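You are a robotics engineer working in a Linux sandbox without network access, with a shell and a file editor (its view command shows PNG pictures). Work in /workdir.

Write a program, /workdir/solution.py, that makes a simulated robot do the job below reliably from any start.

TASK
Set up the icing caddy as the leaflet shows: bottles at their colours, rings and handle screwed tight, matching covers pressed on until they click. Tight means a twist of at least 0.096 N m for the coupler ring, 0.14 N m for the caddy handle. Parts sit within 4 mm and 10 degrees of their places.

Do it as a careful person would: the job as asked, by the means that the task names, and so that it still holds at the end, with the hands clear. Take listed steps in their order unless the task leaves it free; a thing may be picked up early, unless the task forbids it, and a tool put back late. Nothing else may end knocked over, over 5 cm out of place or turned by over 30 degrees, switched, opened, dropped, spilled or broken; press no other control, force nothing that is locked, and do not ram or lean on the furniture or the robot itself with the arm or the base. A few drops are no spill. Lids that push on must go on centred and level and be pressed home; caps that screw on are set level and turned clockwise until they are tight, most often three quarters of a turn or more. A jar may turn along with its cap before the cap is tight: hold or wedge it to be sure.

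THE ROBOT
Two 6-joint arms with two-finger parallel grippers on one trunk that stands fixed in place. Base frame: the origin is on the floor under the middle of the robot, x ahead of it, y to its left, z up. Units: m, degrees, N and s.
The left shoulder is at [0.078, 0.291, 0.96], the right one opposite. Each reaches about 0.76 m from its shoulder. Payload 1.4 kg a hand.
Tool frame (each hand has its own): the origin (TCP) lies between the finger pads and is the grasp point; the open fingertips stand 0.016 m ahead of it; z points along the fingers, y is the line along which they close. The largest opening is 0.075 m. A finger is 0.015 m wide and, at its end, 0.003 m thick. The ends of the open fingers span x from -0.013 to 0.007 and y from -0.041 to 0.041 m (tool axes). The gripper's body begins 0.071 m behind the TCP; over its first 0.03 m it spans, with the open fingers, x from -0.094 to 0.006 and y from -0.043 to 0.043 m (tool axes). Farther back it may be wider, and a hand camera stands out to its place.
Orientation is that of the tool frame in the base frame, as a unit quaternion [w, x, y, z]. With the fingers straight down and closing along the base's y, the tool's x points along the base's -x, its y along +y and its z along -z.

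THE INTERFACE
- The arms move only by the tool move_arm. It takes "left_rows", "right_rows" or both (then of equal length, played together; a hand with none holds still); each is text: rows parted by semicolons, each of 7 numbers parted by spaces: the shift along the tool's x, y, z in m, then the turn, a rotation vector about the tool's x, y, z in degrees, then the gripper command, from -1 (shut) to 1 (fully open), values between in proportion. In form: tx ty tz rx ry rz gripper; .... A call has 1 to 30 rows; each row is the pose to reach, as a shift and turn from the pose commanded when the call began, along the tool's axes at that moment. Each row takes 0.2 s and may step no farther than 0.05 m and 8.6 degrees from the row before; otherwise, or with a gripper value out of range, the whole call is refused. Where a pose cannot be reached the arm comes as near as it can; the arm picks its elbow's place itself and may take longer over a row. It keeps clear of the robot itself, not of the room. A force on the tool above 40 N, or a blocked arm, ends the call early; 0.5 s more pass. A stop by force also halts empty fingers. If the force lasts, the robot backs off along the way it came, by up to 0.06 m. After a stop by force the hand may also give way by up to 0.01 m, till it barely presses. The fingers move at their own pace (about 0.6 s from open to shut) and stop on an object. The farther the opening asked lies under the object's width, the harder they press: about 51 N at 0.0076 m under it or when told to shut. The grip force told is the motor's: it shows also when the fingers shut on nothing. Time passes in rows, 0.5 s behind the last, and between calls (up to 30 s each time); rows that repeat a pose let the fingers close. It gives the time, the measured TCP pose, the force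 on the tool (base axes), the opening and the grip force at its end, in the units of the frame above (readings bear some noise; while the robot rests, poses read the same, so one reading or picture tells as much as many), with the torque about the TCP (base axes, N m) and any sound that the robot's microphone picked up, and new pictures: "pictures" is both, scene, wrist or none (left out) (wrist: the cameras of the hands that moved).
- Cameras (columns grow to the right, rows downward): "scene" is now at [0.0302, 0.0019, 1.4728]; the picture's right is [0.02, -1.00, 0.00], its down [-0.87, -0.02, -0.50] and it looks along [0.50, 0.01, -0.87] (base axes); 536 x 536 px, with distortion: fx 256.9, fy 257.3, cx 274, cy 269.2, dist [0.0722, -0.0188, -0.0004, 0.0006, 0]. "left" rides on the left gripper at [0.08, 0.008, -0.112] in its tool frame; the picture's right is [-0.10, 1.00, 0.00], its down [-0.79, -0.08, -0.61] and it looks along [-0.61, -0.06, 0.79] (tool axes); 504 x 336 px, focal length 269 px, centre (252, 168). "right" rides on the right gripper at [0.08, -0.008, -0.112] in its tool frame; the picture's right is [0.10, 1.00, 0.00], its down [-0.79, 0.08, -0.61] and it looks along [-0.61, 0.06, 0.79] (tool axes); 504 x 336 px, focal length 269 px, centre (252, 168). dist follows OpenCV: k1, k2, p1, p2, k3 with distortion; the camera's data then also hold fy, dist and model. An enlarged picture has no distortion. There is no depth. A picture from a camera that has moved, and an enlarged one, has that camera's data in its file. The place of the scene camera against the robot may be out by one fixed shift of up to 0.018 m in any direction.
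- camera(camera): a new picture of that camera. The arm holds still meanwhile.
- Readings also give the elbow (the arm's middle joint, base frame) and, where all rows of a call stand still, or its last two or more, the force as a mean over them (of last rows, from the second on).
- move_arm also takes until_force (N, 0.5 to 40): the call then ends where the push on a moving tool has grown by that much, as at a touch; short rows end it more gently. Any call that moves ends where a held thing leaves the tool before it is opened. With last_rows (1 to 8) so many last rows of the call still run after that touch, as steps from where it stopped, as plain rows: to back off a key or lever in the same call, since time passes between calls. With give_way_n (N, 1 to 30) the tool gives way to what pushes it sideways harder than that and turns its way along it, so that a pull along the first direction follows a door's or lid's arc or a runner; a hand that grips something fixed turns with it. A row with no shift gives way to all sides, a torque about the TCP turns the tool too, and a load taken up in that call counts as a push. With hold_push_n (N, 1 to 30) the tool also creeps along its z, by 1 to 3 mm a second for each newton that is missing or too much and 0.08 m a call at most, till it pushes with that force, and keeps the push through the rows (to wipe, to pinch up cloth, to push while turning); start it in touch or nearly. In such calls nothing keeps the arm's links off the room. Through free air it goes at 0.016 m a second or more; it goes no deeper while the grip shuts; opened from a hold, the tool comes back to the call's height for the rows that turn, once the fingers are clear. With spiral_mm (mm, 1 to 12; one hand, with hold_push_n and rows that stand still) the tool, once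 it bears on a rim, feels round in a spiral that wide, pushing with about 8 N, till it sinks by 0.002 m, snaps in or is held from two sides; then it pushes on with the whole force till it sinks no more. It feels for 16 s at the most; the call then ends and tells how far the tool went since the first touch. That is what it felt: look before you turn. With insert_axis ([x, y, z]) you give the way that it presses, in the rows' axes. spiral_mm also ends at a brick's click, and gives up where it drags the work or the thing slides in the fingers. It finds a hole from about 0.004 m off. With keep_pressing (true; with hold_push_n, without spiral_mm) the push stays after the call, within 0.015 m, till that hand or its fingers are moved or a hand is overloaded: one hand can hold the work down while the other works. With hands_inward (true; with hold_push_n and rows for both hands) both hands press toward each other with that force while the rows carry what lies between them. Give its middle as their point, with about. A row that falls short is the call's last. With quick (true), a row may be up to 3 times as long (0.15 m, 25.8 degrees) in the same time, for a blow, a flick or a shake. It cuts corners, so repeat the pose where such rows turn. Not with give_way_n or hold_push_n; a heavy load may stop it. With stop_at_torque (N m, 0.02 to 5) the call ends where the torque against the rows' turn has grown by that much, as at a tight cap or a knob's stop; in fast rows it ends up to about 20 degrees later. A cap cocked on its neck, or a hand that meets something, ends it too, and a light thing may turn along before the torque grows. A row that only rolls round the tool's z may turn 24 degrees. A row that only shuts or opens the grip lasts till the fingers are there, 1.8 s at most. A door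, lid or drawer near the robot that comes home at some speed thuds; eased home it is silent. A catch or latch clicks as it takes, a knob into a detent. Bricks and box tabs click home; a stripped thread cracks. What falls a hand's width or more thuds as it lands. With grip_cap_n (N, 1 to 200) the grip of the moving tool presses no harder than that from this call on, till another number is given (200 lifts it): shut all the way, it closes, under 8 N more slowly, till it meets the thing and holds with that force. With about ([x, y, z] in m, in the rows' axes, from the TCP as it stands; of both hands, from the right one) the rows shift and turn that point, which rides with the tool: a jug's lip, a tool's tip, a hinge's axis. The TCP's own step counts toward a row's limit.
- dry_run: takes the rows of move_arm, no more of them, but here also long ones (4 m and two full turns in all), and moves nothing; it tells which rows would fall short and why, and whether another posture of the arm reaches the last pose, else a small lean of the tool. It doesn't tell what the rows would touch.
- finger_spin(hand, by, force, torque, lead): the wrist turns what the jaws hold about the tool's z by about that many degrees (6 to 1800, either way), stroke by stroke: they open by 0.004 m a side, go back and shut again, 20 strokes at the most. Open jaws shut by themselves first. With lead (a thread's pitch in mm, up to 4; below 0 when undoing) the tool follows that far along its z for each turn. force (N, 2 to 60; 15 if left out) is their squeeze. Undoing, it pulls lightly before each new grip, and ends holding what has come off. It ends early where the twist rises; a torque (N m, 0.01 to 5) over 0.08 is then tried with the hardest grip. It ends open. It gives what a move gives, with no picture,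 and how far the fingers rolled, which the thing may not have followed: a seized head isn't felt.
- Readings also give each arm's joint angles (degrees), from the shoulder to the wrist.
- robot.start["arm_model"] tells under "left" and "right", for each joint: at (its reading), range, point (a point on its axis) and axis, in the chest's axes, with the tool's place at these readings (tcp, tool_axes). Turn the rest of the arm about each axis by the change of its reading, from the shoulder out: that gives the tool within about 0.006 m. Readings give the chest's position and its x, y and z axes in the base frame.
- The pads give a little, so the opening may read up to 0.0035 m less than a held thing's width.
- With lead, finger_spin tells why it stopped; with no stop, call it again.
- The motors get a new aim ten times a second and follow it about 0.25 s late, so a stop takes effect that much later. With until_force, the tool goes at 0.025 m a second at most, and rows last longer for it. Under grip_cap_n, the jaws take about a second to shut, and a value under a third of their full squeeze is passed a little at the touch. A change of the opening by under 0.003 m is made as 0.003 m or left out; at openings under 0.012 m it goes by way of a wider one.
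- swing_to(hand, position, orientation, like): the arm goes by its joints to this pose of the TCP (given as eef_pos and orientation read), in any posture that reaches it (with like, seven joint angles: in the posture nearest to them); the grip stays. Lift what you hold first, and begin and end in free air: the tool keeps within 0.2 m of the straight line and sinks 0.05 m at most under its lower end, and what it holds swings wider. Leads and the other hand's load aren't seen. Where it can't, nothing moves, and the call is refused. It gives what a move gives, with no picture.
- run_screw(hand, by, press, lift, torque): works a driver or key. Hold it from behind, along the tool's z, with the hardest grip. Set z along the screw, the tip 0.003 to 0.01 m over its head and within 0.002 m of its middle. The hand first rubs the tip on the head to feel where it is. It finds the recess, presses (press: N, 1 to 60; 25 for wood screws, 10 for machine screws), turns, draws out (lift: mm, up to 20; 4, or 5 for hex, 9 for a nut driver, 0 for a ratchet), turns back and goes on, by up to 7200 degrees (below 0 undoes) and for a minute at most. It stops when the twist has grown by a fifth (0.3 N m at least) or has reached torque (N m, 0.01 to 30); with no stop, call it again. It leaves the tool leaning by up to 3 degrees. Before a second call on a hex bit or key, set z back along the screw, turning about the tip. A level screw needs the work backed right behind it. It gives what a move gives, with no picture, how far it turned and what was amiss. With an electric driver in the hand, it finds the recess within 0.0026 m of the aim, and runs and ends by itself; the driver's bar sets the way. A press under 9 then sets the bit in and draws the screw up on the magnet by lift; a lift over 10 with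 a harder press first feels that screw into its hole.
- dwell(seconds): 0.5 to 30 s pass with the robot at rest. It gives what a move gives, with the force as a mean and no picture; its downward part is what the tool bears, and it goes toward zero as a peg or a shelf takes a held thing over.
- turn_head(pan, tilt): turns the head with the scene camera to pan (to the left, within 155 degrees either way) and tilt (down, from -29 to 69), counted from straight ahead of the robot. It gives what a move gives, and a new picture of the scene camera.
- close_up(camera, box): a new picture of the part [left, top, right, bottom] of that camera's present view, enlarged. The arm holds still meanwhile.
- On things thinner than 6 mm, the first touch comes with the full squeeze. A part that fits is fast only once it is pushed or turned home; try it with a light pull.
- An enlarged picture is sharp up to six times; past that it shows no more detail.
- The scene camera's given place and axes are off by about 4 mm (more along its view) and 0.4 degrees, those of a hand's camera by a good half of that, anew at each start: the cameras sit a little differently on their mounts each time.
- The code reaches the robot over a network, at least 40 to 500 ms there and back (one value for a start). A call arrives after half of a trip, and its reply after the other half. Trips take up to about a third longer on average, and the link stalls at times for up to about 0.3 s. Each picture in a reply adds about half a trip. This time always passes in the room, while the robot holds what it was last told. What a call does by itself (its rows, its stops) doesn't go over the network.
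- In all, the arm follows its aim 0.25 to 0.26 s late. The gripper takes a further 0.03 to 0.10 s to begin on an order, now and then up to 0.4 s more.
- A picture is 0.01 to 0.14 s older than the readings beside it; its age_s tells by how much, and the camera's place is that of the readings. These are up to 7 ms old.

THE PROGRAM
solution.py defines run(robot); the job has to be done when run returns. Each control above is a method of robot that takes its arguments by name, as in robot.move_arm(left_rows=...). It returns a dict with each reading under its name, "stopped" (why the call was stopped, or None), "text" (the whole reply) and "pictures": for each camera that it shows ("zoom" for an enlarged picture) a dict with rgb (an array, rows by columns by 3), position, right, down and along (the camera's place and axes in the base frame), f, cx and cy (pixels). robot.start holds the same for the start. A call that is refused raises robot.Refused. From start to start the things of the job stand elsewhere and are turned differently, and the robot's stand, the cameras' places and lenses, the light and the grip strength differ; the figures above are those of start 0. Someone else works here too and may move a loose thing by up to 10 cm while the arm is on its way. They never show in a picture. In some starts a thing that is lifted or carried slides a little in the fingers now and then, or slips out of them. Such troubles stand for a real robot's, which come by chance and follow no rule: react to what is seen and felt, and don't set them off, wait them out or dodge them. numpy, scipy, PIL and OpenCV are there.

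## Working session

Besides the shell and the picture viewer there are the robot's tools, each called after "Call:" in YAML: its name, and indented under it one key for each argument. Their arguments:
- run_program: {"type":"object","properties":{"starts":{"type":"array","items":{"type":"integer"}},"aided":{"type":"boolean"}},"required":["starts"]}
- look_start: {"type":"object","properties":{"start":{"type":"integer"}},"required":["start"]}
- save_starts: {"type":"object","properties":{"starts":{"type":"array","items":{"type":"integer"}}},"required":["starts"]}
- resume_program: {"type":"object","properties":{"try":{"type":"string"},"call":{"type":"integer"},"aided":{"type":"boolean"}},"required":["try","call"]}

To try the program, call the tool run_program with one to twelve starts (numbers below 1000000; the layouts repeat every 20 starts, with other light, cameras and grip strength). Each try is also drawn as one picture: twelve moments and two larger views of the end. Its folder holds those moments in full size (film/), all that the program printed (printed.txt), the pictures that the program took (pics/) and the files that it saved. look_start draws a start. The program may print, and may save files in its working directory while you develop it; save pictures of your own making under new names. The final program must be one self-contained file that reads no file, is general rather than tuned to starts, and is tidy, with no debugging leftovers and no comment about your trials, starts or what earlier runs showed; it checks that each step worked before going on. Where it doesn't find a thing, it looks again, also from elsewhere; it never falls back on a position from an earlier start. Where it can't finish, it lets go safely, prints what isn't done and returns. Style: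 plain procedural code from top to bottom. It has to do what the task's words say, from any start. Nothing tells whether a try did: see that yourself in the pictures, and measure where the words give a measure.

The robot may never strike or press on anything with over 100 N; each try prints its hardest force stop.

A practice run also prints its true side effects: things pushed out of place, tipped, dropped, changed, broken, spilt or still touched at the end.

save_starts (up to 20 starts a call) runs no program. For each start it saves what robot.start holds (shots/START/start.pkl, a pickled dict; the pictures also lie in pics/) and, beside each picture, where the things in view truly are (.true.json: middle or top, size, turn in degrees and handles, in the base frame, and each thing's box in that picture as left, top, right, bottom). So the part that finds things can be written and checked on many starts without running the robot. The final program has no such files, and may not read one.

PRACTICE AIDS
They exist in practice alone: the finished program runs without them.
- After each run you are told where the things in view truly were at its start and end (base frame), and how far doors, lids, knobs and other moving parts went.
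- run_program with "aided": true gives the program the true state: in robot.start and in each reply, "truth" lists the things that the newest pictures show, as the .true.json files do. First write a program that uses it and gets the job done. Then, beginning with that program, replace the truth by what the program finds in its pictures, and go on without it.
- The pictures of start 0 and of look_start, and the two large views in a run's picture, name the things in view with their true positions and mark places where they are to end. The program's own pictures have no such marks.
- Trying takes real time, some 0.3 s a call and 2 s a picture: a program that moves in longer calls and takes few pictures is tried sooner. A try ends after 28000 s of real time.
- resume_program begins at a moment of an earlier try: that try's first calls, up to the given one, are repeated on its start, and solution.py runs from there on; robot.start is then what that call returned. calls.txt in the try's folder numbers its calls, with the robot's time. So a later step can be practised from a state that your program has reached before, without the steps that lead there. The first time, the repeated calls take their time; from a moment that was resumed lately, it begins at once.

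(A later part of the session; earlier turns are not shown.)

```bash
cd /workdir && wc -l my/src/*
```

```text
   81 my/src/a_head.py
   68 my/src/b_shapes.py
   49 my/src/c_kit.py
  164 my/src/d_vision.py
  207 my/src/e_arm.py
  118 my/src/f_room.py
  111 my/src/g_look.py
  228 my/src/h_find.py
  184 my/src/i_plan.py
  362 my/src/j_hand.py
  147 my/src/k_job.py
 1719 total
```

```bash
cd /workdir && cat my/src/a_head.py my/src/c_kit.py my/src/e_arm.py
```

```text
"""Sets up the icing caddy: brush, bottles, tips, rings, covers and handle, in the leaflet's order.

All poses are 4 x 4 matrices in metres. The world frame is the base frame as the head camera sees it.
A part's frame lies in the middle of its foot with z along its axis; the caddy's lies in the middle of its top.
"""
import functools
from types import SimpleNamespace as Record

import cv2
import numpy as np
from scipy.optimize import least_squares, linear_sum_assignment
from scipy.sparse.csgraph import dijkstra
from scipy.spatial import ConvexHull
from scipy.spatial.transform import Rotation

MM = 0.001
DEG = np.pi / 180
UP = np.array([0.0, 0.0, 1.0])
SIDES = {"left": 1, "right": -1}

state = Record()


class Trouble(Exception):
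    """A step did not work; the caller looks again and tries anew."""


# ---------------------------------------------------------------- poses

def pose(position=(0, 0, 0), axes=np.eye(3)):
    position, axes = np.asarray(position, float), np.asarray(axes, float)
    out = np.zeros(np.broadcast_shapes(position.shape[:-1], axes.shape[:-2]) + (4, 4))
    out[..., :3, :3], out[..., :3, 3], out[..., 3, 3] = axes, position, 1
    return out


def turn(vector):
    vector = np.array(vector, float)
    return Rotation.from_rotvec(vector.reshape(-1, 3)).as_matrix().reshape(vector.shape + (3,))


def turn_vector(axes):
    return Rotation.from_matrix(axes).as_rotvec()


def inverse(frame):
    return np.linalg.inv(frame)


def apply(frame, points):
    return np.asarray(points) @ np.swapaxes(frame[..., :3, :3], -1, -2) + (
        frame[:3, 3] if frame.ndim == 2 else frame[..., None, :3, 3])


def shifted(frame, shift):
    return pose(shift) @ frame


def turned(frame, vector, pivot):
    axes = turn(vector)
    return pose(pivot - axes @ pivot, axes) @ frame


def unit(vector):
    return vector / (np.linalg.norm(vector, axis=-1, keepdims=True) + 1e-12)


def norm(vector):
    return np.linalg.norm(vector, axis=-1)


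def between(a, b):
    """The shortest turn that lays direction a on direction b."""
    axis = np.cross(a, b)
    return unit(axis) * np.arctan2(norm(axis), a @ b)


def tilt_of(frame):
    return np.arccos(np.clip(frame[2, 2], -1, 1))


# ---------------------------------------------------------------- the kit and the gripper (sizes in mm)

SOCKETS = np.array([[42, 42, 0], [42, -42, 0], [-42, 42, 0], [-42, -42, 0]]) * MM
LABELS = SOCKETS * [75 / 42, 1, 0]
BRUSH_HOLE = np.array([-68, 0, 0]) * MM
CADDY_HEIGHT, TRAY_HEIGHT = 32.3 * MM, 12 * MM

CADDY = solid([[(-32.3, 85, 0.1), (0, 85, 0.1)]],
              [mark(0, 1, 23.15, 0, socket[:2] / MM, spacing=4 * MM) for socket in SOCKETS]
              + [mark(0, 1, 6.5, 0, label[:2] / MM, 15.5, 4 * MM) for label in LABELS]
              + [mark(0, 1, 7.25, None, BRUSH_HOLE[:2] / MM, spacing=4 * MM)], spacing=5 * MM)
CADDY.edges = CADDY.edges[CADDY.edges[:, 2] > -0.1 * MM]
TRAY = box(120, 339.5, -12, 0, spacing=3 * MM)
HOLDER, PEG = box(14.5, 14.5, 0, 20), solid([[(0, 3.3), (14, 3.3)]])
HOLDER_PLACE, PEG_PLACE = np.array([[30, 300, 0], [-75, 300, 0]]) * MM
LEAFLET = box(1.5, 210, 0, 300, spacing=8 * MM)

SHAPES = {
    "brush": solid([[(0, 4.8), (74, 4.8)], [(74, 4.8), (81, 5.5), (109, 0.5)]]),
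    "bottle": solid([[(0, 19.4, 4.6), (1.3, 20.35, 5.6), (75.3, 20.35, 5.6), (85.8, 14.1, 11)],
                     [(85.8, 14.1), (99.7, 14.1)], [(99.7, 9.6), (107.7, 9.6), (110.8, 6.4)]], [mark(110.8, 1, 5)]),
    "tip": solid([[(0.1, 12), (12.7, 12), (37.9, 3.95)]],
                 [mark(0.1, 1, 13.9), mark(37.9, 1, 3.4), mark(0, -1, 13.9), mark(0, -1, 10.5)]),
    "ring": solid([[(0, 18.8), (15.4, 18.8), (16.5, 17.8)]], [mark(16.5, 1, 17.8), mark(16.5, 1, 12.35), mark(0, -1, 15)]),
    "cover": solid([[(0, 15.5), (37, 15.5), (40, 13.5)]], [mark(40, 1, 13.5), mark(0, -1, 13.5)]),
    "handle": solid([[(0, 7.45), (134.4, 7.45)], [(134.4, 7.45), (142.7, 15.25), (158, 15.25), (160.4, 14.3), (162, 11.7)]]),
}


def block(rows, spacing):
    """A convex piece of the gripper from rows (z, x from, x to, y from, y to): its planes and its skin."""
    rows = np.array(rows, float)
    counts = np.ceil([np.ptp(rows[:, 1:3]), np.ptp(rows[:, 3:]), np.ptp(rows[:, 0])] / np.float64(spacing))
    share = np.stack(np.meshgrid(*(np.linspace(0, 1, int(count) + 1) for count in counts)), -1).reshape(-1, 3)
    share = share[(share % 1 == 0).any(1)]
    z, x0, x1, y0, y1 = (rows[0] + share[:, 2:] * (rows[1] - rows[0])).T
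    skin = np.column_stack([x0 + share[:, 0] * (x1 - x0), y0 + share[:, 1] * (y1 - y0), z]) * MM
    return Record(planes=hull_planes(skin), skin=skin)


FINGER = [block([(16, -6, 7, 0, 3), (-15, -33, 7, 0, 6)], 6),
          block([(-15, -33, 7, 0, 6), (-48, -70, 7, 0, 18)], 11),
          block([(-48, -70, 7, 0, 18), (-58, -98, 7, 0, 24)], 14),
          block([(-58, -98, 7, 0, 28), (-80, -98, 7, 0, 28)], 22)]
PALM = [block([(-65, -98, 7, -47, 47), (-100, -98, 7, -47, 47)], 13),
        block([(-100, -76, -12, -31, 31), (-205, -76, -12, -31, 31)], 21),
        block([(-121, -12, 78, -14, 14), (-133, -12, 78, -14, 14)], 14),
        block([(-108, 73, 107, -22, 22), (-142, 73, 107, -22, 22)], 15)]
CAMERA_PLACE = np.array([85, 0, -120]) * MM
# ---------------------------------------------------------------- arm kinematics

JOINT_RANGE = np.array([[-148, -88, 2, -88, 2, -118], [173, 118, 148, 88, 178, 118]]) * DEG
UPPER_ARM, FOREARM, FOREARM_BEND, WRIST = 0.264, np.hypot(0.245, 0.06), np.arctan2(0.06, 0.245), 0.074
TOOL_LENGTH, TOOL_OFFSET, SHOULDER_OFFSET = 0.1663, 0.044, 0.02
STIFFNESS = np.array([80, 80, 80, 10, 10, 10])

# The error model: joint offsets, sag by lever, the hand camera's place and axes, the shoulder's place.
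MODEL_DOUBT = np.r_[[3 * DEG] * 6, [1 * DEG] * 6, [2 * MM] * 3, [0.3 * DEG] * 3, [15 * MM] * 3]


def in_plane(swing, angle):
    """The direction that leans from the vertical by an angle, in the arm's plane."""
    return np.stack([np.cos(swing) * np.sin(angle), np.sin(swing) * np.sin(angle), np.cos(angle)], -1)


def links(sign, joints):
    """Shoulder, elbow, the forearm's end and the tool's pose at these joint angles."""
    q = np.moveaxis(joints, -1, 0)
    swing, bend = -sign * q[0], q[1] + q[2] + q[3]
    lean, roll = sign * (q[4][..., None] - np.pi / 2), -sign * q[5][..., None]
    shoulder = np.array([0.06, 0.3 * sign, 0.96]) + SHOULDER_OFFSET * in_plane(swing, np.pi / 2 + 0 * swing)
    elbow = shoulder + UPPER_ARM * in_plane(swing, q[1])
    end = elbow + FOREARM * in_plane(swing, q[1] + q[2] - FOREARM_BEND)
    ahead, back = in_plane(swing, bend), in_plane(swing, bend + np.pi / 2)
    z = ahead * np.cos(lean) + np.cross(ahead, back) * np.sin(lean)
    x = back * np.cos(roll) + np.cross(z, back) * np.sin(roll)
    tip = end + WRIST * ahead + TOOL_LENGTH * z + TOOL_OFFSET * x
    return shoulder, elbow, end, pose(tip, np.stack([x, np.cross(z, x), z], -1))


def forward(sign, joints):
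    return links(sign, joints)[3]


def solve(sign, tool, offsets=0):
    """Joint angles for tool poses, and how far they stay from the joints' ends (below zero: out of reach)."""
    x, z = tool[..., :3, 0], tool[..., :3, 2]
    wrist = tool[..., :3, 3] - TOOL_LENGTH * z - TOOL_OFFSET * x - [0.06, 0.3 * sign, 0.96]
    swing = np.arctan2(wrist[..., 1], wrist[..., 0])
    outward = z[..., 0] * np.cos(swing) + z[..., 1] * np.sin(swing)
    lean = np.arcsin(np.clip(z[..., 1] * np.cos(swing) - z[..., 0] * np.sin(swing), -1, 1))
    bend = np.pi - np.arctan2(outward, -z[..., 2])
    out = norm(wrist[..., :2]) - SHOULDER_OFFSET - WRIST * np.sin(bend)
    rise = wrist[..., 2] - WRIST * np.cos(bend)
    stretch = (out ** 2 + rise ** 2 - UPPER_ARM ** 2 - FOREARM ** 2) / (2 * UPPER_ARM * FOREARM)
    fold = np.arccos(np.clip(stretch, -1, 1))
    lift = np.arctan2(out, rise) - np.arctan2(FOREARM * np.sin(fold), UPPER_ARM + FOREARM * np.cos(fold))
    back = in_plane(swing, bend + np.pi / 2)
    roll = np.arctan2((x * np.cross(z, back)).sum(-1), (x * back).sum(-1))
    joints = np.stack([-sign * swing, lift, fold + FOREARM_BEND, bend - lift - fold - FOREARM_BEND,
                       np.pi / 2 + sign * lean, -sign * roll], -1)
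    motors = joints - offsets
    margin = np.minimum(motors - JOINT_RANGE[0], JOINT_RANGE[1] - motors).min(-1)
    return joints, np.minimum(margin, np.where(stretch < 1, (motors[..., 2] - FOREARM_BEND) / 2 - 4 * DEG, -stretch))


def jacobian(sign, joints):
    """How the tool's point (rows 0 to 2) and axes (rows 3 to 5) move with each joint."""
    here, there = forward(sign, joints)[..., None, :, :], forward(sign, joints[..., None, :] + 1e-5 * np.eye(6))
    spin = np.cross(here[..., :3, :3], there[..., :3, :3], axis=-2).sum(-1) / 2
    return np.swapaxes(np.concatenate([(there - here)[..., :3, 3], spin], -1), -1, -2) / 1e-5


def joint_error(sign, joints, model):
    return model[:6] + model[6:12] * jacobian(sign, joints)[..., 2, :]


def true_tool(sign, motors, model):
    return shifted(forward(sign, motors + joint_error(sign, motors, model)), model[18:])


def true_camera(arm, motors, model):
    return true_tool(arm.sign, motors, model) @ arm.mount @ pose(model[12:15], turn(model[15:18]))


def tool_of(arm):
    return true_tool(arm.sign, arm.motors, arm.model)


def joints_for(arm, tool):
    return solve(arm.sign, shifted(tool, -arm.model[18:]), arm.model[:6])


def joints_of(arm):
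    return joints_for(arm, tool_of(arm))[0]


def hand_axes(azimuth, tilt):
    """The fingers lean toward the azimuth by the tilt and close along a level line; the camera hangs below."""
    z, x = in_plane(azimuth, np.pi - tilt), in_plane(azimuth, 1.5 * np.pi - tilt)
    return np.stack([x, np.cross(z, x), z], -1)


# ---------------------------------------------------------------- orders to the robot

# A tremor of the aims keeps the joints from sticking; faded out, it leaves them in the middle of their friction.
TREMOR = np.array([1, 1, -1, -1, 1, 1])
FADE = np.r_[np.linspace(2.2, 0.8, 12), 0]
WEIGHTS = {"bottle": 1.6, "handle": 0.25}


def camera_pose(data):
    axes = np.column_stack([data["right"], data["down"], data["along"]])
    return pose(data["position"], Rotation.from_matrix(axes).as_matrix())


def read_motors(reply, side):
    """The joint readings, made finer by the tool's position, which is given with more digits."""
    motors = np.delete(reply[side + "_joint angles"], 2) * DEG
    slope = jacobian(SIDES[side], motors)[:3]
    rest = reply[side + "_eef_pos"] - forward(SIDES[side], motors)[:3, 3]
    return motors + slope.T @ np.linalg.solve(slope @ slope.T + 0.05 ** 2 * np.eye(3), rest)


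def make_arm(start, side):
    motors, lens, width = read_motors(start, side), start["pictures"][side], start[side + "_gripper_width"]
    return Record(side=side, sign=SIDES[side], motors=motors, aim=motors, model=np.zeros(21), lens=lens,
                  mount=inverse(forward(SIDES[side], motors)) @ camera_pose(lens), opening=width, width=width,
                  held=None, hold=None, grip=None, push=np.zeros(3), trim=np.zeros(3), retreat=None)


def send(arm, aims, **options):
    """Plays up to 30 joint aims as rows of move_arm. Tells whether all of them ran."""
    steps = inverse(forward(arm.sign, arm.aim)) @ forward(arm.sign, aims)
    rows = np.column_stack([steps[:, :3, 3], turn_vector(steps[:, :3, :3]) / DEG,
                            np.full(len(aims), np.clip(arm.opening / 0.0375 - 1, -1, 1))])
    text = ";".join(" ".join(f"{value:.5f}" for value in row) for row in rows)
    reply = state.robot.move_arm(**{arm.side + "_rows": text}, **options)
    cut_short = bool(reply["stopped"]) or any("out of reach" in key for key in reply)
    arm.motors, arm.width = read_motors(reply, arm.side), reply[arm.side + "_gripper_width"]
    arm.torque = np.array(reply[arm.side + "_ft_torque"])
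    arm.aim = arm.motors if cut_short else aims[-1]
    state.clicks += sum(sound in str(reply.get("heard")) for sound in ("click", "snap"))
    if arm.held and ("left the tool" in str(reply["stopped"]) or arm.width < arm.hold.width - 7 * MM):
        part, arm.held, arm.aim, arm.push = arm.held, None, arm.motors, np.zeros(3)
        part.pose, state.slipped = None, part
        raise Trouble(f"the {name(part)} slipped out of the fingers")
    return not cut_short


def subdivide(sign, aims, pace):
    """Puts rows between the aims so that no step is longer than the pace allows (1 is the robot's limit)."""
    rows = []
    for start, end in zip(aims[:-1], aims[1:]):
        tools = forward(sign, np.linspace(start, end, 9))
        shift = norm(np.diff(tools[:, :3, 3], axis=0)).max() / 0.05
        spin = norm(turn_vector(tools[1:, :3, :3] @ np.swapaxes(tools[:-1, :3, :3], 1, 2))).max() / (8.6 * DEG)
        rows += list(np.linspace(start, end, int(8 * max(shift, spin) / pace) + 2)[1:])
    return np.array(rows)


def follow(arm, path, push=(0, 0, 0), fade=True, **options):
    """Takes the arm through true joint angles, a row each, while its push on the work grows to the given one."""
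    slopes = jacobian(arm.sign, path)
    errors = joint_error(arm.sign, path - joint_error(arm.sign, path - arm.model[:6], arm.model), arm.model)
    forces = np.linspace(arm.push, push, len(path) + 1)[1:] + UP * WEIGHTS.get(arm.held and arm.held.kind, 0)
    aims = path - errors + (forces[:, None] @ slopes[:, :3])[:, 0] / STIFFNESS
    friction = (np.array([0.33, 0.25, 0.7, 0.6, 0.45, 0.33]) + 1.5 * abs(slopes[:, 2]) * np.eye(6)[1]) * DEG
    lead = np.clip(np.diff(np.vstack([joints_of(arm), path]), axis=0) / friction, -1, 1)
    beat = (-1) ** np.arange(len(path) + len(FADE))[:, None] * TREMOR
    rows = aims + friction * (lead + 1.5 * (1 - abs(lead)) * beat[:len(path)])
    arm.push = np.array(push, float)
    for first in range(0, len(path), 16):
        last = min(first + 16, len(path)) - 1
        if fade and last == len(path) - 1:
            ending = aims[last] + friction[last] * FADE[:, None] * beat[len(path):]
        else:
            ending = aims[last] + friction[last] * lead[last]
        batch = subdivide(arm.sign, np.vstack([arm.aim, rows[first:last + 1], ending]), 0.97)
        if not all(send(arm, batch[k:k + 30], **options) for k in range(0, len(batch), 30)):
            arm.push = np.zeros(3)
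            return False
    return True


def line(start, end, step):
    """Tool poses on the straight way from one pose to another."""
    spin = turn_vector(end[:3, :3] @ start[:3, :3].T)
    count = int(max(norm(end[:3, 3] - start[:3, 3]), norm(spin) * 0.2) / step) + 1
    share = np.arange(1, count + 1)[:, None] / count
    return pose(start[:3, 3] + share * (end[:3, 3] - start[:3, 3]), turn(share * spin) @ start[:3, :3])


def trace(arm, tools, **options):
    joints, margin = joints_for(arm, shifted(tools, arm.trim))
    if margin.min() < -3 * DEG:
        raise Trouble("a move is out of reach")
    if not follow(arm, joints, **options):
        raise Trouble(f"the {arm.side} hand was stopped")


def glide(arm, tool, step=6 * MM, **options):
    trace(arm, line(tool_of(arm), tool, step), **options)


def reach(arm, tool, within=1.2 * MM):
    """Glides to a pose in free air and trims the aim by what is left over."""
    for _ in range(3):
        glide(arm, tool)
        rest = (tool - tool_of(arm))[:3, 3]
        if norm(rest) > 9 * MM:
            raise Trouble(f"something is in the way of the {arm.side} hand")
        arm.trim = np.clip(arm.trim + 0.6 * rest, -4 * MM, 4 * MM)
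        if norm(rest) < within:
            break
    say("  reach", _, -rest / MM, round(norm(turn_vector(tool_of(arm)[:3, :3] @ tool[:3, :3].T)) / DEG, 2))
```

```bash
cd /workdir && cat my/src/f_room.py my/src/g_look.py my/src/i_plan.py
```

```text
# ---------------------------------------------------------------- clearance and routes

PARKED = np.array([-20, -15, 75, 70, 90, 0]) * DEG
FINGER_SKIN, PALM_SKIN = (np.vstack([piece.skin for piece in pieces]) for pieces in (FINGER, PALM))
FAR = 30 * MM


def thing(kind, shape, frame, colour=None):
    return Record(kind=kind, shape=shape, pose=frame, colour=colour, seat=None, fast=False, perched=False, failed=[])


def name(part):
    return f"{part.colour} {part.kind}" if part.colour else part.kind


def everything(*but):
    """All things that stand still, but for the given ones."""
    held = [arm.held for arm in state.arms]
    return [one for one in state.fixtures + state.parts
            if one.pose is not None and not any(one is other for other in held + list(but))]


def gaps(points, things, floor=True):
    """How far each point (poses by points by 3) stays from the table and the things, up to FAR."""
    out = np.minimum(points[..., 2] - state.table, FAR) if floor else np.full(points.shape[:2], FAR)
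    low, high = points.min(1) - FAR, points.max(1) + FAR
    for one in things:
        corners = apply(one.pose, one.shape.corners)
        first, last = corners.min(0), corners.max(0)
        rows = np.flatnonzero(((low < last) & (high > first)).all(1))
        row, column = np.nonzero((abs(points[rows] - (first + last) / 2) < (last - first) / 2 + FAR).all(2))
        near = rows[row], column
        for planes in placed(one.shape.hulls, one.pose):
            out[near] = np.minimum(out[near], (points[near] @ planes[:, :3].T + planes[:, 3]).max(1))
    return out


def finger_frames(opening):
    return [pose((0, side * opening / 2, 0), np.diag([1, side, 1])) for side in (1, -1)]


def hand_skin(opening):
    return np.vstack([apply(frame, FINGER_SKIN) for frame in finger_frames(opening)] + [PALM_SKIN])


def hand_hulls(arm):
    tool = tool_of(arm)
    fingers = [placed([piece.planes for piece in FINGER], tool @ frame) for frame in finger_frames(arm.width)]
    return fingers[0] + fingers[1] + placed([piece.planes for piece in PALM[:2]], tool)


def hand_room(tools, opening, things, floor=True):
    """The hand's clearance at each tool pose; its far parts count as a little thicker than they are."""
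    skin = hand_skin(opening)
    return np.concatenate([(gaps(apply(tools[k:k + 200], skin), things, floor) - 0.02 * norm(skin)).min(1)
                           for k in range(0, len(tools), 200)] + [np.zeros(0)])


def arm_room(arm, joints, things):
    """The clearance of the forearm's end from the things, and of the hand from the upper arm."""
    shoulder, elbow, end, tool = links(arm.sign, joints)
    under = end[:, None] + np.array([[0, 0, -55], [35, 0, -40], [-35, 0, -40], [0, 35, -40], [0, -35, -40]]) * MM
    hand = apply(tool, np.array([CAMERA_PLACE, [0, 0, 0]]))
    way = unit(elbow - shoulder)[:, None]
    share = np.clip(((hand - shoulder[:, None]) * way).sum(2, keepdims=True), -0.1, UPPER_ARM)
    apart = norm(hand - shoulder[:, None] - share * way).min(1)
    return np.minimum(gaps(under + arm.model[18:], things).min(1), apart - 0.085)


def room_at(arm, joints, things):
    tools = shifted(forward(arm.sign, joints), arm.model[18:])
    room = np.minimum(hand_room(tools, arm.width, things), arm_room(arm, joints, things))
    if arm.held:
        room = np.minimum(room, gaps(apply(tools @ arm.grip, arm.held.shape.skin), things).min(1))
    return room


def route(arm, goal):
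    """Joint waypoints to the goal that keep clear of everything, by the shortest of many detours."""
    start, things = joints_of(arm), everything()
    random = np.random.default_rng(0)
    detours = [[]]
    for share in np.linspace(0.05, 1, 12):
        for high in (PARKED, PARKED + np.array([0, 0, -10, -40, 0, 0]) * DEG):
            first, second = (end + share * (high - end) * [0, 1, 1, 1, 0.3, 0.3] for end in (start, goal))
            detours += [[first], [second], [(first + second) / 2], [first, second]]
    detours += [[via + random.normal(0, 6 * DEG, 6) for via in vias] for vias in detours[1:] * 2]
    paths = sorted((np.array([start, *vias, goal]) for vias in detours), key=lambda p: norm(np.diff(p, axis=0)).sum())
    end_room = room_at(arm, np.array([start, goal]), things)
    end_tips = forward(arm.sign, np.array([start, goal]))[:, :3, 3]
    best, best_slack = None, -8 * MM
    for path in paths:
        if (path[1:-1] < JOINT_RANGE[0] + 8 * DEG).any() or (path[1:-1] > JOINT_RANGE[1] - 8 * DEG).any():
            continue
        joints = subdivide(arm.sign, path, 0.3)
        away = norm(forward(arm.sign, joints)[:, None, :3, 3] - end_tips)
        wanted = np.minimum((end_room - 1 * MM + 0.15 * away).min(1), 20 * MM)
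        slack = (room_at(arm, joints, things) - wanted).min()
        if slack > best_slack:
            best, best_slack = path[1:], slack
        if slack >= 0:
            break
    if best is None:
        raise Trouble("no free way for the arm")
    return best


def travel(arm, goal, fade=True):
    arm.trim = np.zeros(3)
    if not follow(arm, subdivide(arm.sign, np.vstack([joints_of(arm), route(arm, goal)]), 0.6), fade=fade):
        raise Trouble(f"the {arm.side} arm was stopped on its way")


def park(arm):
    if abs(joints_of(arm) - PARKED).max() > 8 * DEG:
        travel(arm, PARKED, fade=False)


# ---------------------------------------------------------------- looking, and learning the arms' errors

def zoom_box(lens, frame, point, half):
    """The part of a camera's view that holds a ball round the point."""
    local = apply(inverse(frame), point)
    size = np.array(lens["rgb"].shape[1::-1])
    centre = local[:2] / local[2] * lens["f"] + [lens["cx"], lens["cy"]]
    reach = np.clip(half * lens["f"] * norm(local) / local[2] ** 2, size.min() / 12, size.min() / 2) * size / size.min()
    centre = np.clip(centre, reach, size - reach)
    return [int(value) for value in np.r_[centre - reach, centre + reach]]


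def head_look(point, half):
    box = zoom_box(state.head, state.head_error @ camera_pose(state.head), point, half)
    data = state.robot.close_up(camera="scene", box=box)["pictures"]["zoom"]
    blockers = sum(map(hand_hulls, state.arms), [])
    return make_picture(data, state.head_error @ camera_pose(data), "scene", blockers)


def hand_look(arm, point, half):
    box = zoom_box(arm.lens, true_camera(arm, arm.motors, arm.model), point, half)
    data = state.robot.close_up(camera=arm.side, box=box)["pictures"]["zoom"]
    arm.motors = solve(arm.sign, camera_pose(data) @ inverse(arm.mount))[0]
    return make_picture(data, true_camera(arm, arm.motors, arm.model), arm.side, hand_hulls(arm))


def hulls_of(things):
    return sum((placed(one.shape.hulls, one.pose) for one in things), [])


def level(frame):
    return pose(frame[:3, 3], turn(between(frame[:3, 2], UP)) @ frame[:3, :3])


def find_caddy():
    """Finds the caddy with the head camera, and sets that camera's pose right by it."""
    for pan in (0, 15, -15):
        state.head = state.robot.turn_head(pan=pan, tilt=55)["pictures"]["scene"]
        state.head_error = np.eye(4)
        wide = head_look(np.array([0.5, 0.5 * np.tan(pan * DEG), 0.8]), 0.3)
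        frames = [pose((x, y, 0.8), turn(UP * yaw * DEG)) for x in np.arange(0.3, 0.75, 0.1)
                  for y in np.arange(-0.3, 0.35, 0.1) for yaw in range(-32, 33, 4)]
        fits = [fit([wide], CADDY, frame, doubt(20, 1)) for frame in best_scans(wide, CADDY, frames, 0.06, 4, 2)]
        found = max(fits, key=lambda one: one.support)
        found = fit([head_look(found.pivot, 0.12)], CADDY, found.pose, doubt(10, 1))
        if found.support > 0.5:
            state.caddy = thing("caddy", CADDY, level(found.pose))
            state.head_error = state.caddy.pose @ inverse(found.pose)
            state.table = found.pose[2, 3] - CADDY_HEIGHT - TRAY_HEIGHT
            state.fixtures.append(state.caddy)
            return
    raise Trouble("the caddy was not found")


def views_of(arm, target, count):
    """Joint angles, as unlike as may be, from which the hand camera sees all round the target."""
    low, high = np.array([[-15, -20, 45, -20, 32, -95], [75, 55, 125, 75, 148, 95]]) * DEG
    joints = np.random.default_rng(1).uniform(low, high, (80000, 6))
    tools = forward(arm.sign, joints)
    cameras = tools @ arm.mount
    x, y, z = apply(inverse(cameras), target[None])[:, 0].T
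    in_view = (abs(x / z) < 0.4) & (abs(y / z + 0.18) < 0.18) & (abs(z - 0.32) < 0.1)
    from_above = unit(cameras[:, :3, 3] - target)[:, 2] > 0.5
    joints = joints[in_view & from_above & (tools[:, 2, 3] > target[2] + 0.17)]
    joints = joints[room_at(arm, joints, everything()) > 20 * MM]
    chosen = [joints[norm(joints - np.median(joints, axis=0)).argmin()]] if len(joints) else []
    while len(chosen) < min(count, len(joints)):
        chosen.append(joints[norm((joints[:, None] - np.array(chosen)) * [2, 1.5, 1.5, 1, 1, 1]).min(1).argmax()])
    return chosen


def learn(arm):
    """Fits the arm's error model to all its sightings of the caddy."""
    motors, seen, expected, weights = (np.array(column) for column in zip(*arm.sightings))

    def misfit(scaled):
        error = expected[:, 0] @ inverse(true_camera(arm, motors, scaled * MODEL_DOUBT)) @ expected[:, 1]
        change = np.column_stack([(error - seen)[:, :3, 3], turn_vector(error[:, :3, :3] @ seen[:, :3, :3].mT)])
        return np.r_[(weights @ change[..., None]).ravel(), scaled]

    arm.model = least_squares(misfit, arm.model / MODEL_DOUBT, loss="soft_l1", f_scale=2).x * MODEL_DOUBT


def sight_caddy(arm):
    caddy = state.caddy.pose
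    picture = hand_look(arm, caddy[:3, 3], 0.12 if arm.sightings else 0.16)
    eye, look = picture.pose[:3, 3], unit(caddy[:3, 3] - picture.pose[:3, 3])
    frames = [turned(caddy, look * roll * DEG, eye) for roll in range(-8, 9, 2)]
    others = screens(state.caddy)
    fits = [fit([picture], CADDY, frame, doubt(20, 5), 6 * MM, others, frame[:3, 3])
            for frame in best_scans(picture, CADDY, frames, 0.05, 2, 4) + [caddy]]
    found = max(fits, key=lambda one: one.support)
    if found.support > 0.45 and found.count > 120:
        weights = inverse(np.linalg.cholesky(found.doubt + doubt(0.3, 0.05)))
        arm.sightings.append((arm.motors, found.pose, [picture.pose, caddy], weights))
        learn(arm)
        note_white(picture)


def calibrate(arm):
    arm.sightings = []
    views = views_of(arm, state.caddy.pose[:3, 3], 18)
    while views and len(arm.sightings) < 12:
        nearest = norm(np.array(views[:12 - len(arm.sightings)]) - joints_of(arm)).argmin() if arm.sightings else 0
        travel(arm, views.pop(nearest))
        sight_caddy(arm)
    park(arm)
    if len(arm.sightings) < 6:
        raise Trouble(f"the {arm.side} hand's camera does not find the caddy")


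# ---------------------------------------------------------------- choosing grips

# Where a part is taken, in mm: height on its axis, width there, the pad's point that lies on the axis
# (ahead of the TCP); then the grip's cost, and whether it serves to fit the part or only to move it about.
HOLDS = {"brush": [(58, 9.6, 4, 0, True), (58, 9.6, 12.5, 1, True)],
         "bottle": [(50, 41, 5, 0, True), (62, 41, 8, 0.7, True), (35, 41, 4, 0.7, False), (92, 28.4, 6, 3, False)],
         "tip": [(13.5, 23.6, 8, 0, True), (12, 23.6, 12, 1.5, True)],
         "ring": [(10, 37.4, 10, 0, True)],
         "cover": [(27, 31, 3, 0, True), (27, 31, 8, 0.4, True), (27, 31, 12, 1.5, True)],
         "handle": [(150, 30.6, 4, 0, True), (150, 30.6, 9, 0.7, True), (95, 15, 8, 0, False), (95, 15, 12, 1, False)]}
SPINS = pose(axes=turn(np.outer(np.arange(0, 360, 15) * DEG, UP)))
PLAY = 11 * MM
LIFT = 35 * MM
NEVER = 1e3


def grips_for(kind):
    """The tool's poses in the part's frame; the fingers come at any angle in a plane through its axis."""
    shape, grips = SHAPES[kind], []

    def add(axes, height, width, depth, cost, fitting):
        tool = pose(UP * height * MM - axes @ [0.5 * MM, 0, depth * MM], axes)
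        back = 32 * MM - apply(inverse(tool), shape.corners)[:, 2].min()
        grips.append(Record(tool=tool, width=width * MM, cost=cost, fitting=fitting, back=min(back, 0.11),
                            flat=kind == "bottle" and width > 40))

    for height, width, depth, cost, fitting in HOLDS[kind]:
        for angle in range(-140, 141, 10):
            awkward = min((abs(angle) - 35) ** 2 / 1000, 1.2) + 0.7 * (angle < 0)
            add(hand_axes(0, angle * DEG), height, width, depth, cost + awkward, fitting and abs(angle) <= 70)
    if kind == "cover":
        for angle in (90, -90):
            add(turn([angle * DEG, 0, 0]), 20, 40, 0, 1.5, False)
    return grips


def backed(tools, distance):
    return tools @ pose(-np.multiply.outer(distance, UP))


def stances(arm, grips, frame, lift, things=None):
    """The cost of each grip at each spin round a part; without things only reach and the ground count."""
    tools = frame @ SPINS @ np.array([grip.tool for grip in grips])[:, None]
    square = np.arange(len(SPINS)) % (len(SPINS) // 4) == 0
    downward = (tools[..., 2, 2] < -0.25) & (abs(tools[..., 2, 1]) < 0.55)
    rows, columns = np.nonzero(downward & np.array([square | (not grip.flat) for grip in grips]))
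    here = tools[rows, columns]
    ways = np.stack([here, shifted(here, UP * lift), backed(here, np.array([grip.back for grip in grips])[rows])])
    joints, margin = joints_for(arm, ways)
    margin = margin.min(0)
    cost = (2 * np.exp(-margin / (6 * DEG)) + 0.3 * (joints[0, :, 5] / (90 * DEG)) ** 2
            + 0.5 * (joints[0, :, 4] / (60 * DEG) - 1.5) ** 2 + 4 * here[:, 2, 1] ** 2)
    room = np.where(margin > 3 * DEG, FAR, -FAR)
    widths = np.array([grip.width for grip in grips])[rows]
    for width in np.unique(widths):
        which = np.flatnonzero((widths == width) & (room > 0))
        skin = hand_skin(width + PLAY)
        heights = here[which, 2, :3] @ skin.T + here[which, 2, 3:] - 0.02 * norm(skin)
        room[which] = heights.min(1) - ground(frame[:3, 3] if things is None else np.array([9, 9, 0]))
        which = which[room[which] > 0]
        if things is not None and len(which):
            room[which] = things_room(arm, ways[:, which], joints[:, which], width + PLAY, things)
    costs = np.full(tools.shape[:2], NEVER)
    least = 0 if things is None else -5 * MM
    costs[rows, columns] = np.where(room > least, cost + 2.5 * np.exp(-room / (2 * MM)), NEVER)
    return costs, tools


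def things_room(arm, ways, joints, opening, things):
    """The clearance on the way in and out. Fixed things must stay clear; loose ones may be brushed at a cost."""
    loose = [one for one in things if one.kind in SHAPES and one.seat is None]
    fixed = [one for one in things if not any(one is other for other in loose)]
    tools = np.concatenate([ways, pose((ways[:1, :, :3, 3] + ways[2:, :, :3, 3]) / 2, ways[0, :, :3, :3])])
    firm, soft = (hand_room(tools.reshape(-1, 4, 4), opening, group).reshape(4, -1).min(0) for group in (fixed, loose))
    firm = np.minimum(firm, arm_room(arm, joints.reshape(-1, 6), things).reshape(3, -1).min(0))
    return np.where(firm > 0.5 * MM, np.minimum(firm, soft), -FAR)


def free_frames(part):
    """Poses on free ground in which the part could be put down, standing or lying."""
    things = [one for one in everything(part) if one.kind != "tray"]
    grid = np.mgrid[-0.22:0.2:0.02, -0.33:0.34:0.02, 0:1].reshape(3, -1).T + state.caddy.pose[:3, 3]
    grid[:, 2] = ground(grid)
    frames = []
    for tilt in {"ring": (0,), "tip": (0, 108), "handle": (86.5,), "brush": (90,)}.get(part.kind, (0, 90)):
        radius = part.shape.size if tilt else part.shape.corners[:, 0].max()
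        rim = in_plane(np.linspace(0, 2 * np.pi, 16), np.full(16, np.pi / 2))
        even = (ground(grid[:, None] + rim * (radius + 5 * MM)) == grid[:, 2:]).all(1)
        around = grid[:, None] + np.vstack([rim * radius, rim * (radius + 25 * MM), rim * radius / 2]) + UP * 10 * MM
        room = np.where(even, gaps(around, things, floor=False).min(1), -1)
        for _ in range(8):
            spot = grid[(room - 0.02 * abs(grid[:, 0] - 0.36)).argmax()]
            if room.max() < -12 * MM:
                break
            room[norm(grid - spot) < 0.09] = -1
            for azimuth in range(0, 360, 30) if tilt else (0, 30, 60) if part.kind == "bottle" else (0,):
                axes = turn(UP * azimuth * DEG) @ turn([0, tilt * DEG, 0])
                frames.append(settle(part.shape, pose(spot - axes @ part.shape.middle, axes)))
    return frames


def free_turns(arm, grips, part, frame):
    """For each grip and spin, how far the hand can go clockwise round the part from there."""
    near = [Record(tool=grip.tool, width=grip.width + 3 * MM, back=5 * MM, flat=False) for grip in grips]
    free = stances(arm, near, frame, 5 * MM, everything(part))[0] < 2.2
    steps = np.cumprod([np.roll(free, k, axis=1) for k in range(len(SPINS))], axis=0).sum(0)
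    return (steps - 1) * 2 * np.pi / len(SPINS)


def view_room(arm, tools, point):
    """How far the hand and the forearm stay from the head camera's line of sight to the point."""
    eye = (state.head_error @ camera_pose(state.head))[:3, 3]
    elbow, end = links(arm.sign, joints_for(arm, tools)[0])[1:3]
    forearm = np.linspace(elbow, end, 8, axis=1) + arm.model[18:]
    wrist = apply(tools, np.array([[-TOOL_OFFSET, 0, -TOOL_LENGTH]]))
    hand, limb = (norm(np.cross(points - eye, unit(point - eye))).min(1)
                  for points in (apply(tools, hand_skin(30 * MM)), np.concatenate([forearm, wrist], 1)))
    return np.minimum(hand, limb - 50 * MM)


def fitting_costs(arm, grips, part, seat):
    """As stances, at the seat. The handle's foot has to stay in sight of the head camera."""
    costs, tools = stances(arm, grips, seat.pose, seat.lift, everything(part))
    costs[[not grip.fitting for grip in grips]] = NEVER
    if part.kind == "handle":
        room = view_room(arm, tools[costs < NEVER], apply(seat.pose, UP * 20 * MM))
        costs[costs < NEVER] += np.where(room > 18 * MM, 0, NEVER)
    return costs, tools


def plan(part, seat):
    """The first leg of the cheapest way to the seat, with stops on the table where the grip has to change."""
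    grips, things = grips_for(part.kind), everything(part)
    frames, exact = [part.pose, seat.pose], [True, True]

    def rate(index):
        results = [fitting_costs(arm, grips, part, seat) if index == 1 else
                   stances(arm, grips, frames[index], LIFT, things if exact[index] else None) for arm in state.arms]
        return np.array([costs for costs, _ in results]), results[0][1]

    def failures(arm, grip):
        return sum(side == arm.side and tool[:3, 2] @ grip.tool[:3, 2] > 0.95 for side, tool in part.failed)

    rated = [rate(0), rate(1)]
    penalty = np.array([3 + grip.cost + 1.5 * failures(arm, grip) for arm in state.arms for grip in grips])
    while True:
        best = np.array([costs.min(2).ravel() for costs, _ in rated], np.float32)
        legs = np.array([(row + penalty + best).min(1) for row in best])
        total, before = dijkstra(legs, indices=1, return_predecessors=True)
        path = [0]
        while path[-1] != 1:
            path.append(before[path[-1]])
        rough = [index for index in path if not exact[index]]
        if len(frames) == 2 and total[0] > 8 and (more := free_frames(part)):
            frames, exact = frames + more, exact + [False] * len(more)
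            rated += [rate(index) for index in range(2, len(frames))]
        elif total[0] >= NEVER:
            raise Trouble(f"no grip reaches the {name(part)}")
        elif rough:
            exact[rough[0]] = True
            rated[rough[0]] = rate(rough[0])
        else:
            break
    side, index = divmod((best[0] + penalty + best[path[1]]).argmin(), len(grips))
    pick, put = (rated[k][1][index, rated[k][0][side, index].argmin()] for k in path[:2])
    say("PLAN", name(part), state.arms[side].side, round(np.arctan2(grips[index].tool[0, 2], -grips[index].tool[2, 2]) / DEG), round(total[0], 1), len(path) - 1, joints_for(state.arms[side], pick)[0] // DEG, joints_for(state.arms[side], put)[0] // DEG)
    return Record(arm=state.arms[side], grip=grips[index], pick=pick, put=put, frame=frames[path[1]], last=path[1] == 1)


def present_grip(arm):
    return Record(tool=inverse(arm.grip), width=arm.hold.width, back=arm.hold.back, flat=arm.hold.flat)


def spare_place(arm):
    """The tool's pose and the part's, for putting the held part down as it lies in the fingers."""
    grips = [present_grip(arm)]
    frames = sorted(free_frames(arm.held), key=lambda frame: stances(arm, grips, frame, LIFT)[0].min())
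    options = [(*stances(arm, grips, frame, LIFT, everything()), frame) for frame in frames[:20]]
    costs, tools, frame = min(options, key=lambda option: option[0].min())
    if costs.min() >= NEVER:
        raise Trouble(f"no place to put the {name(arm.held)} down")
    return tools[0, costs.argmin()], frame
```

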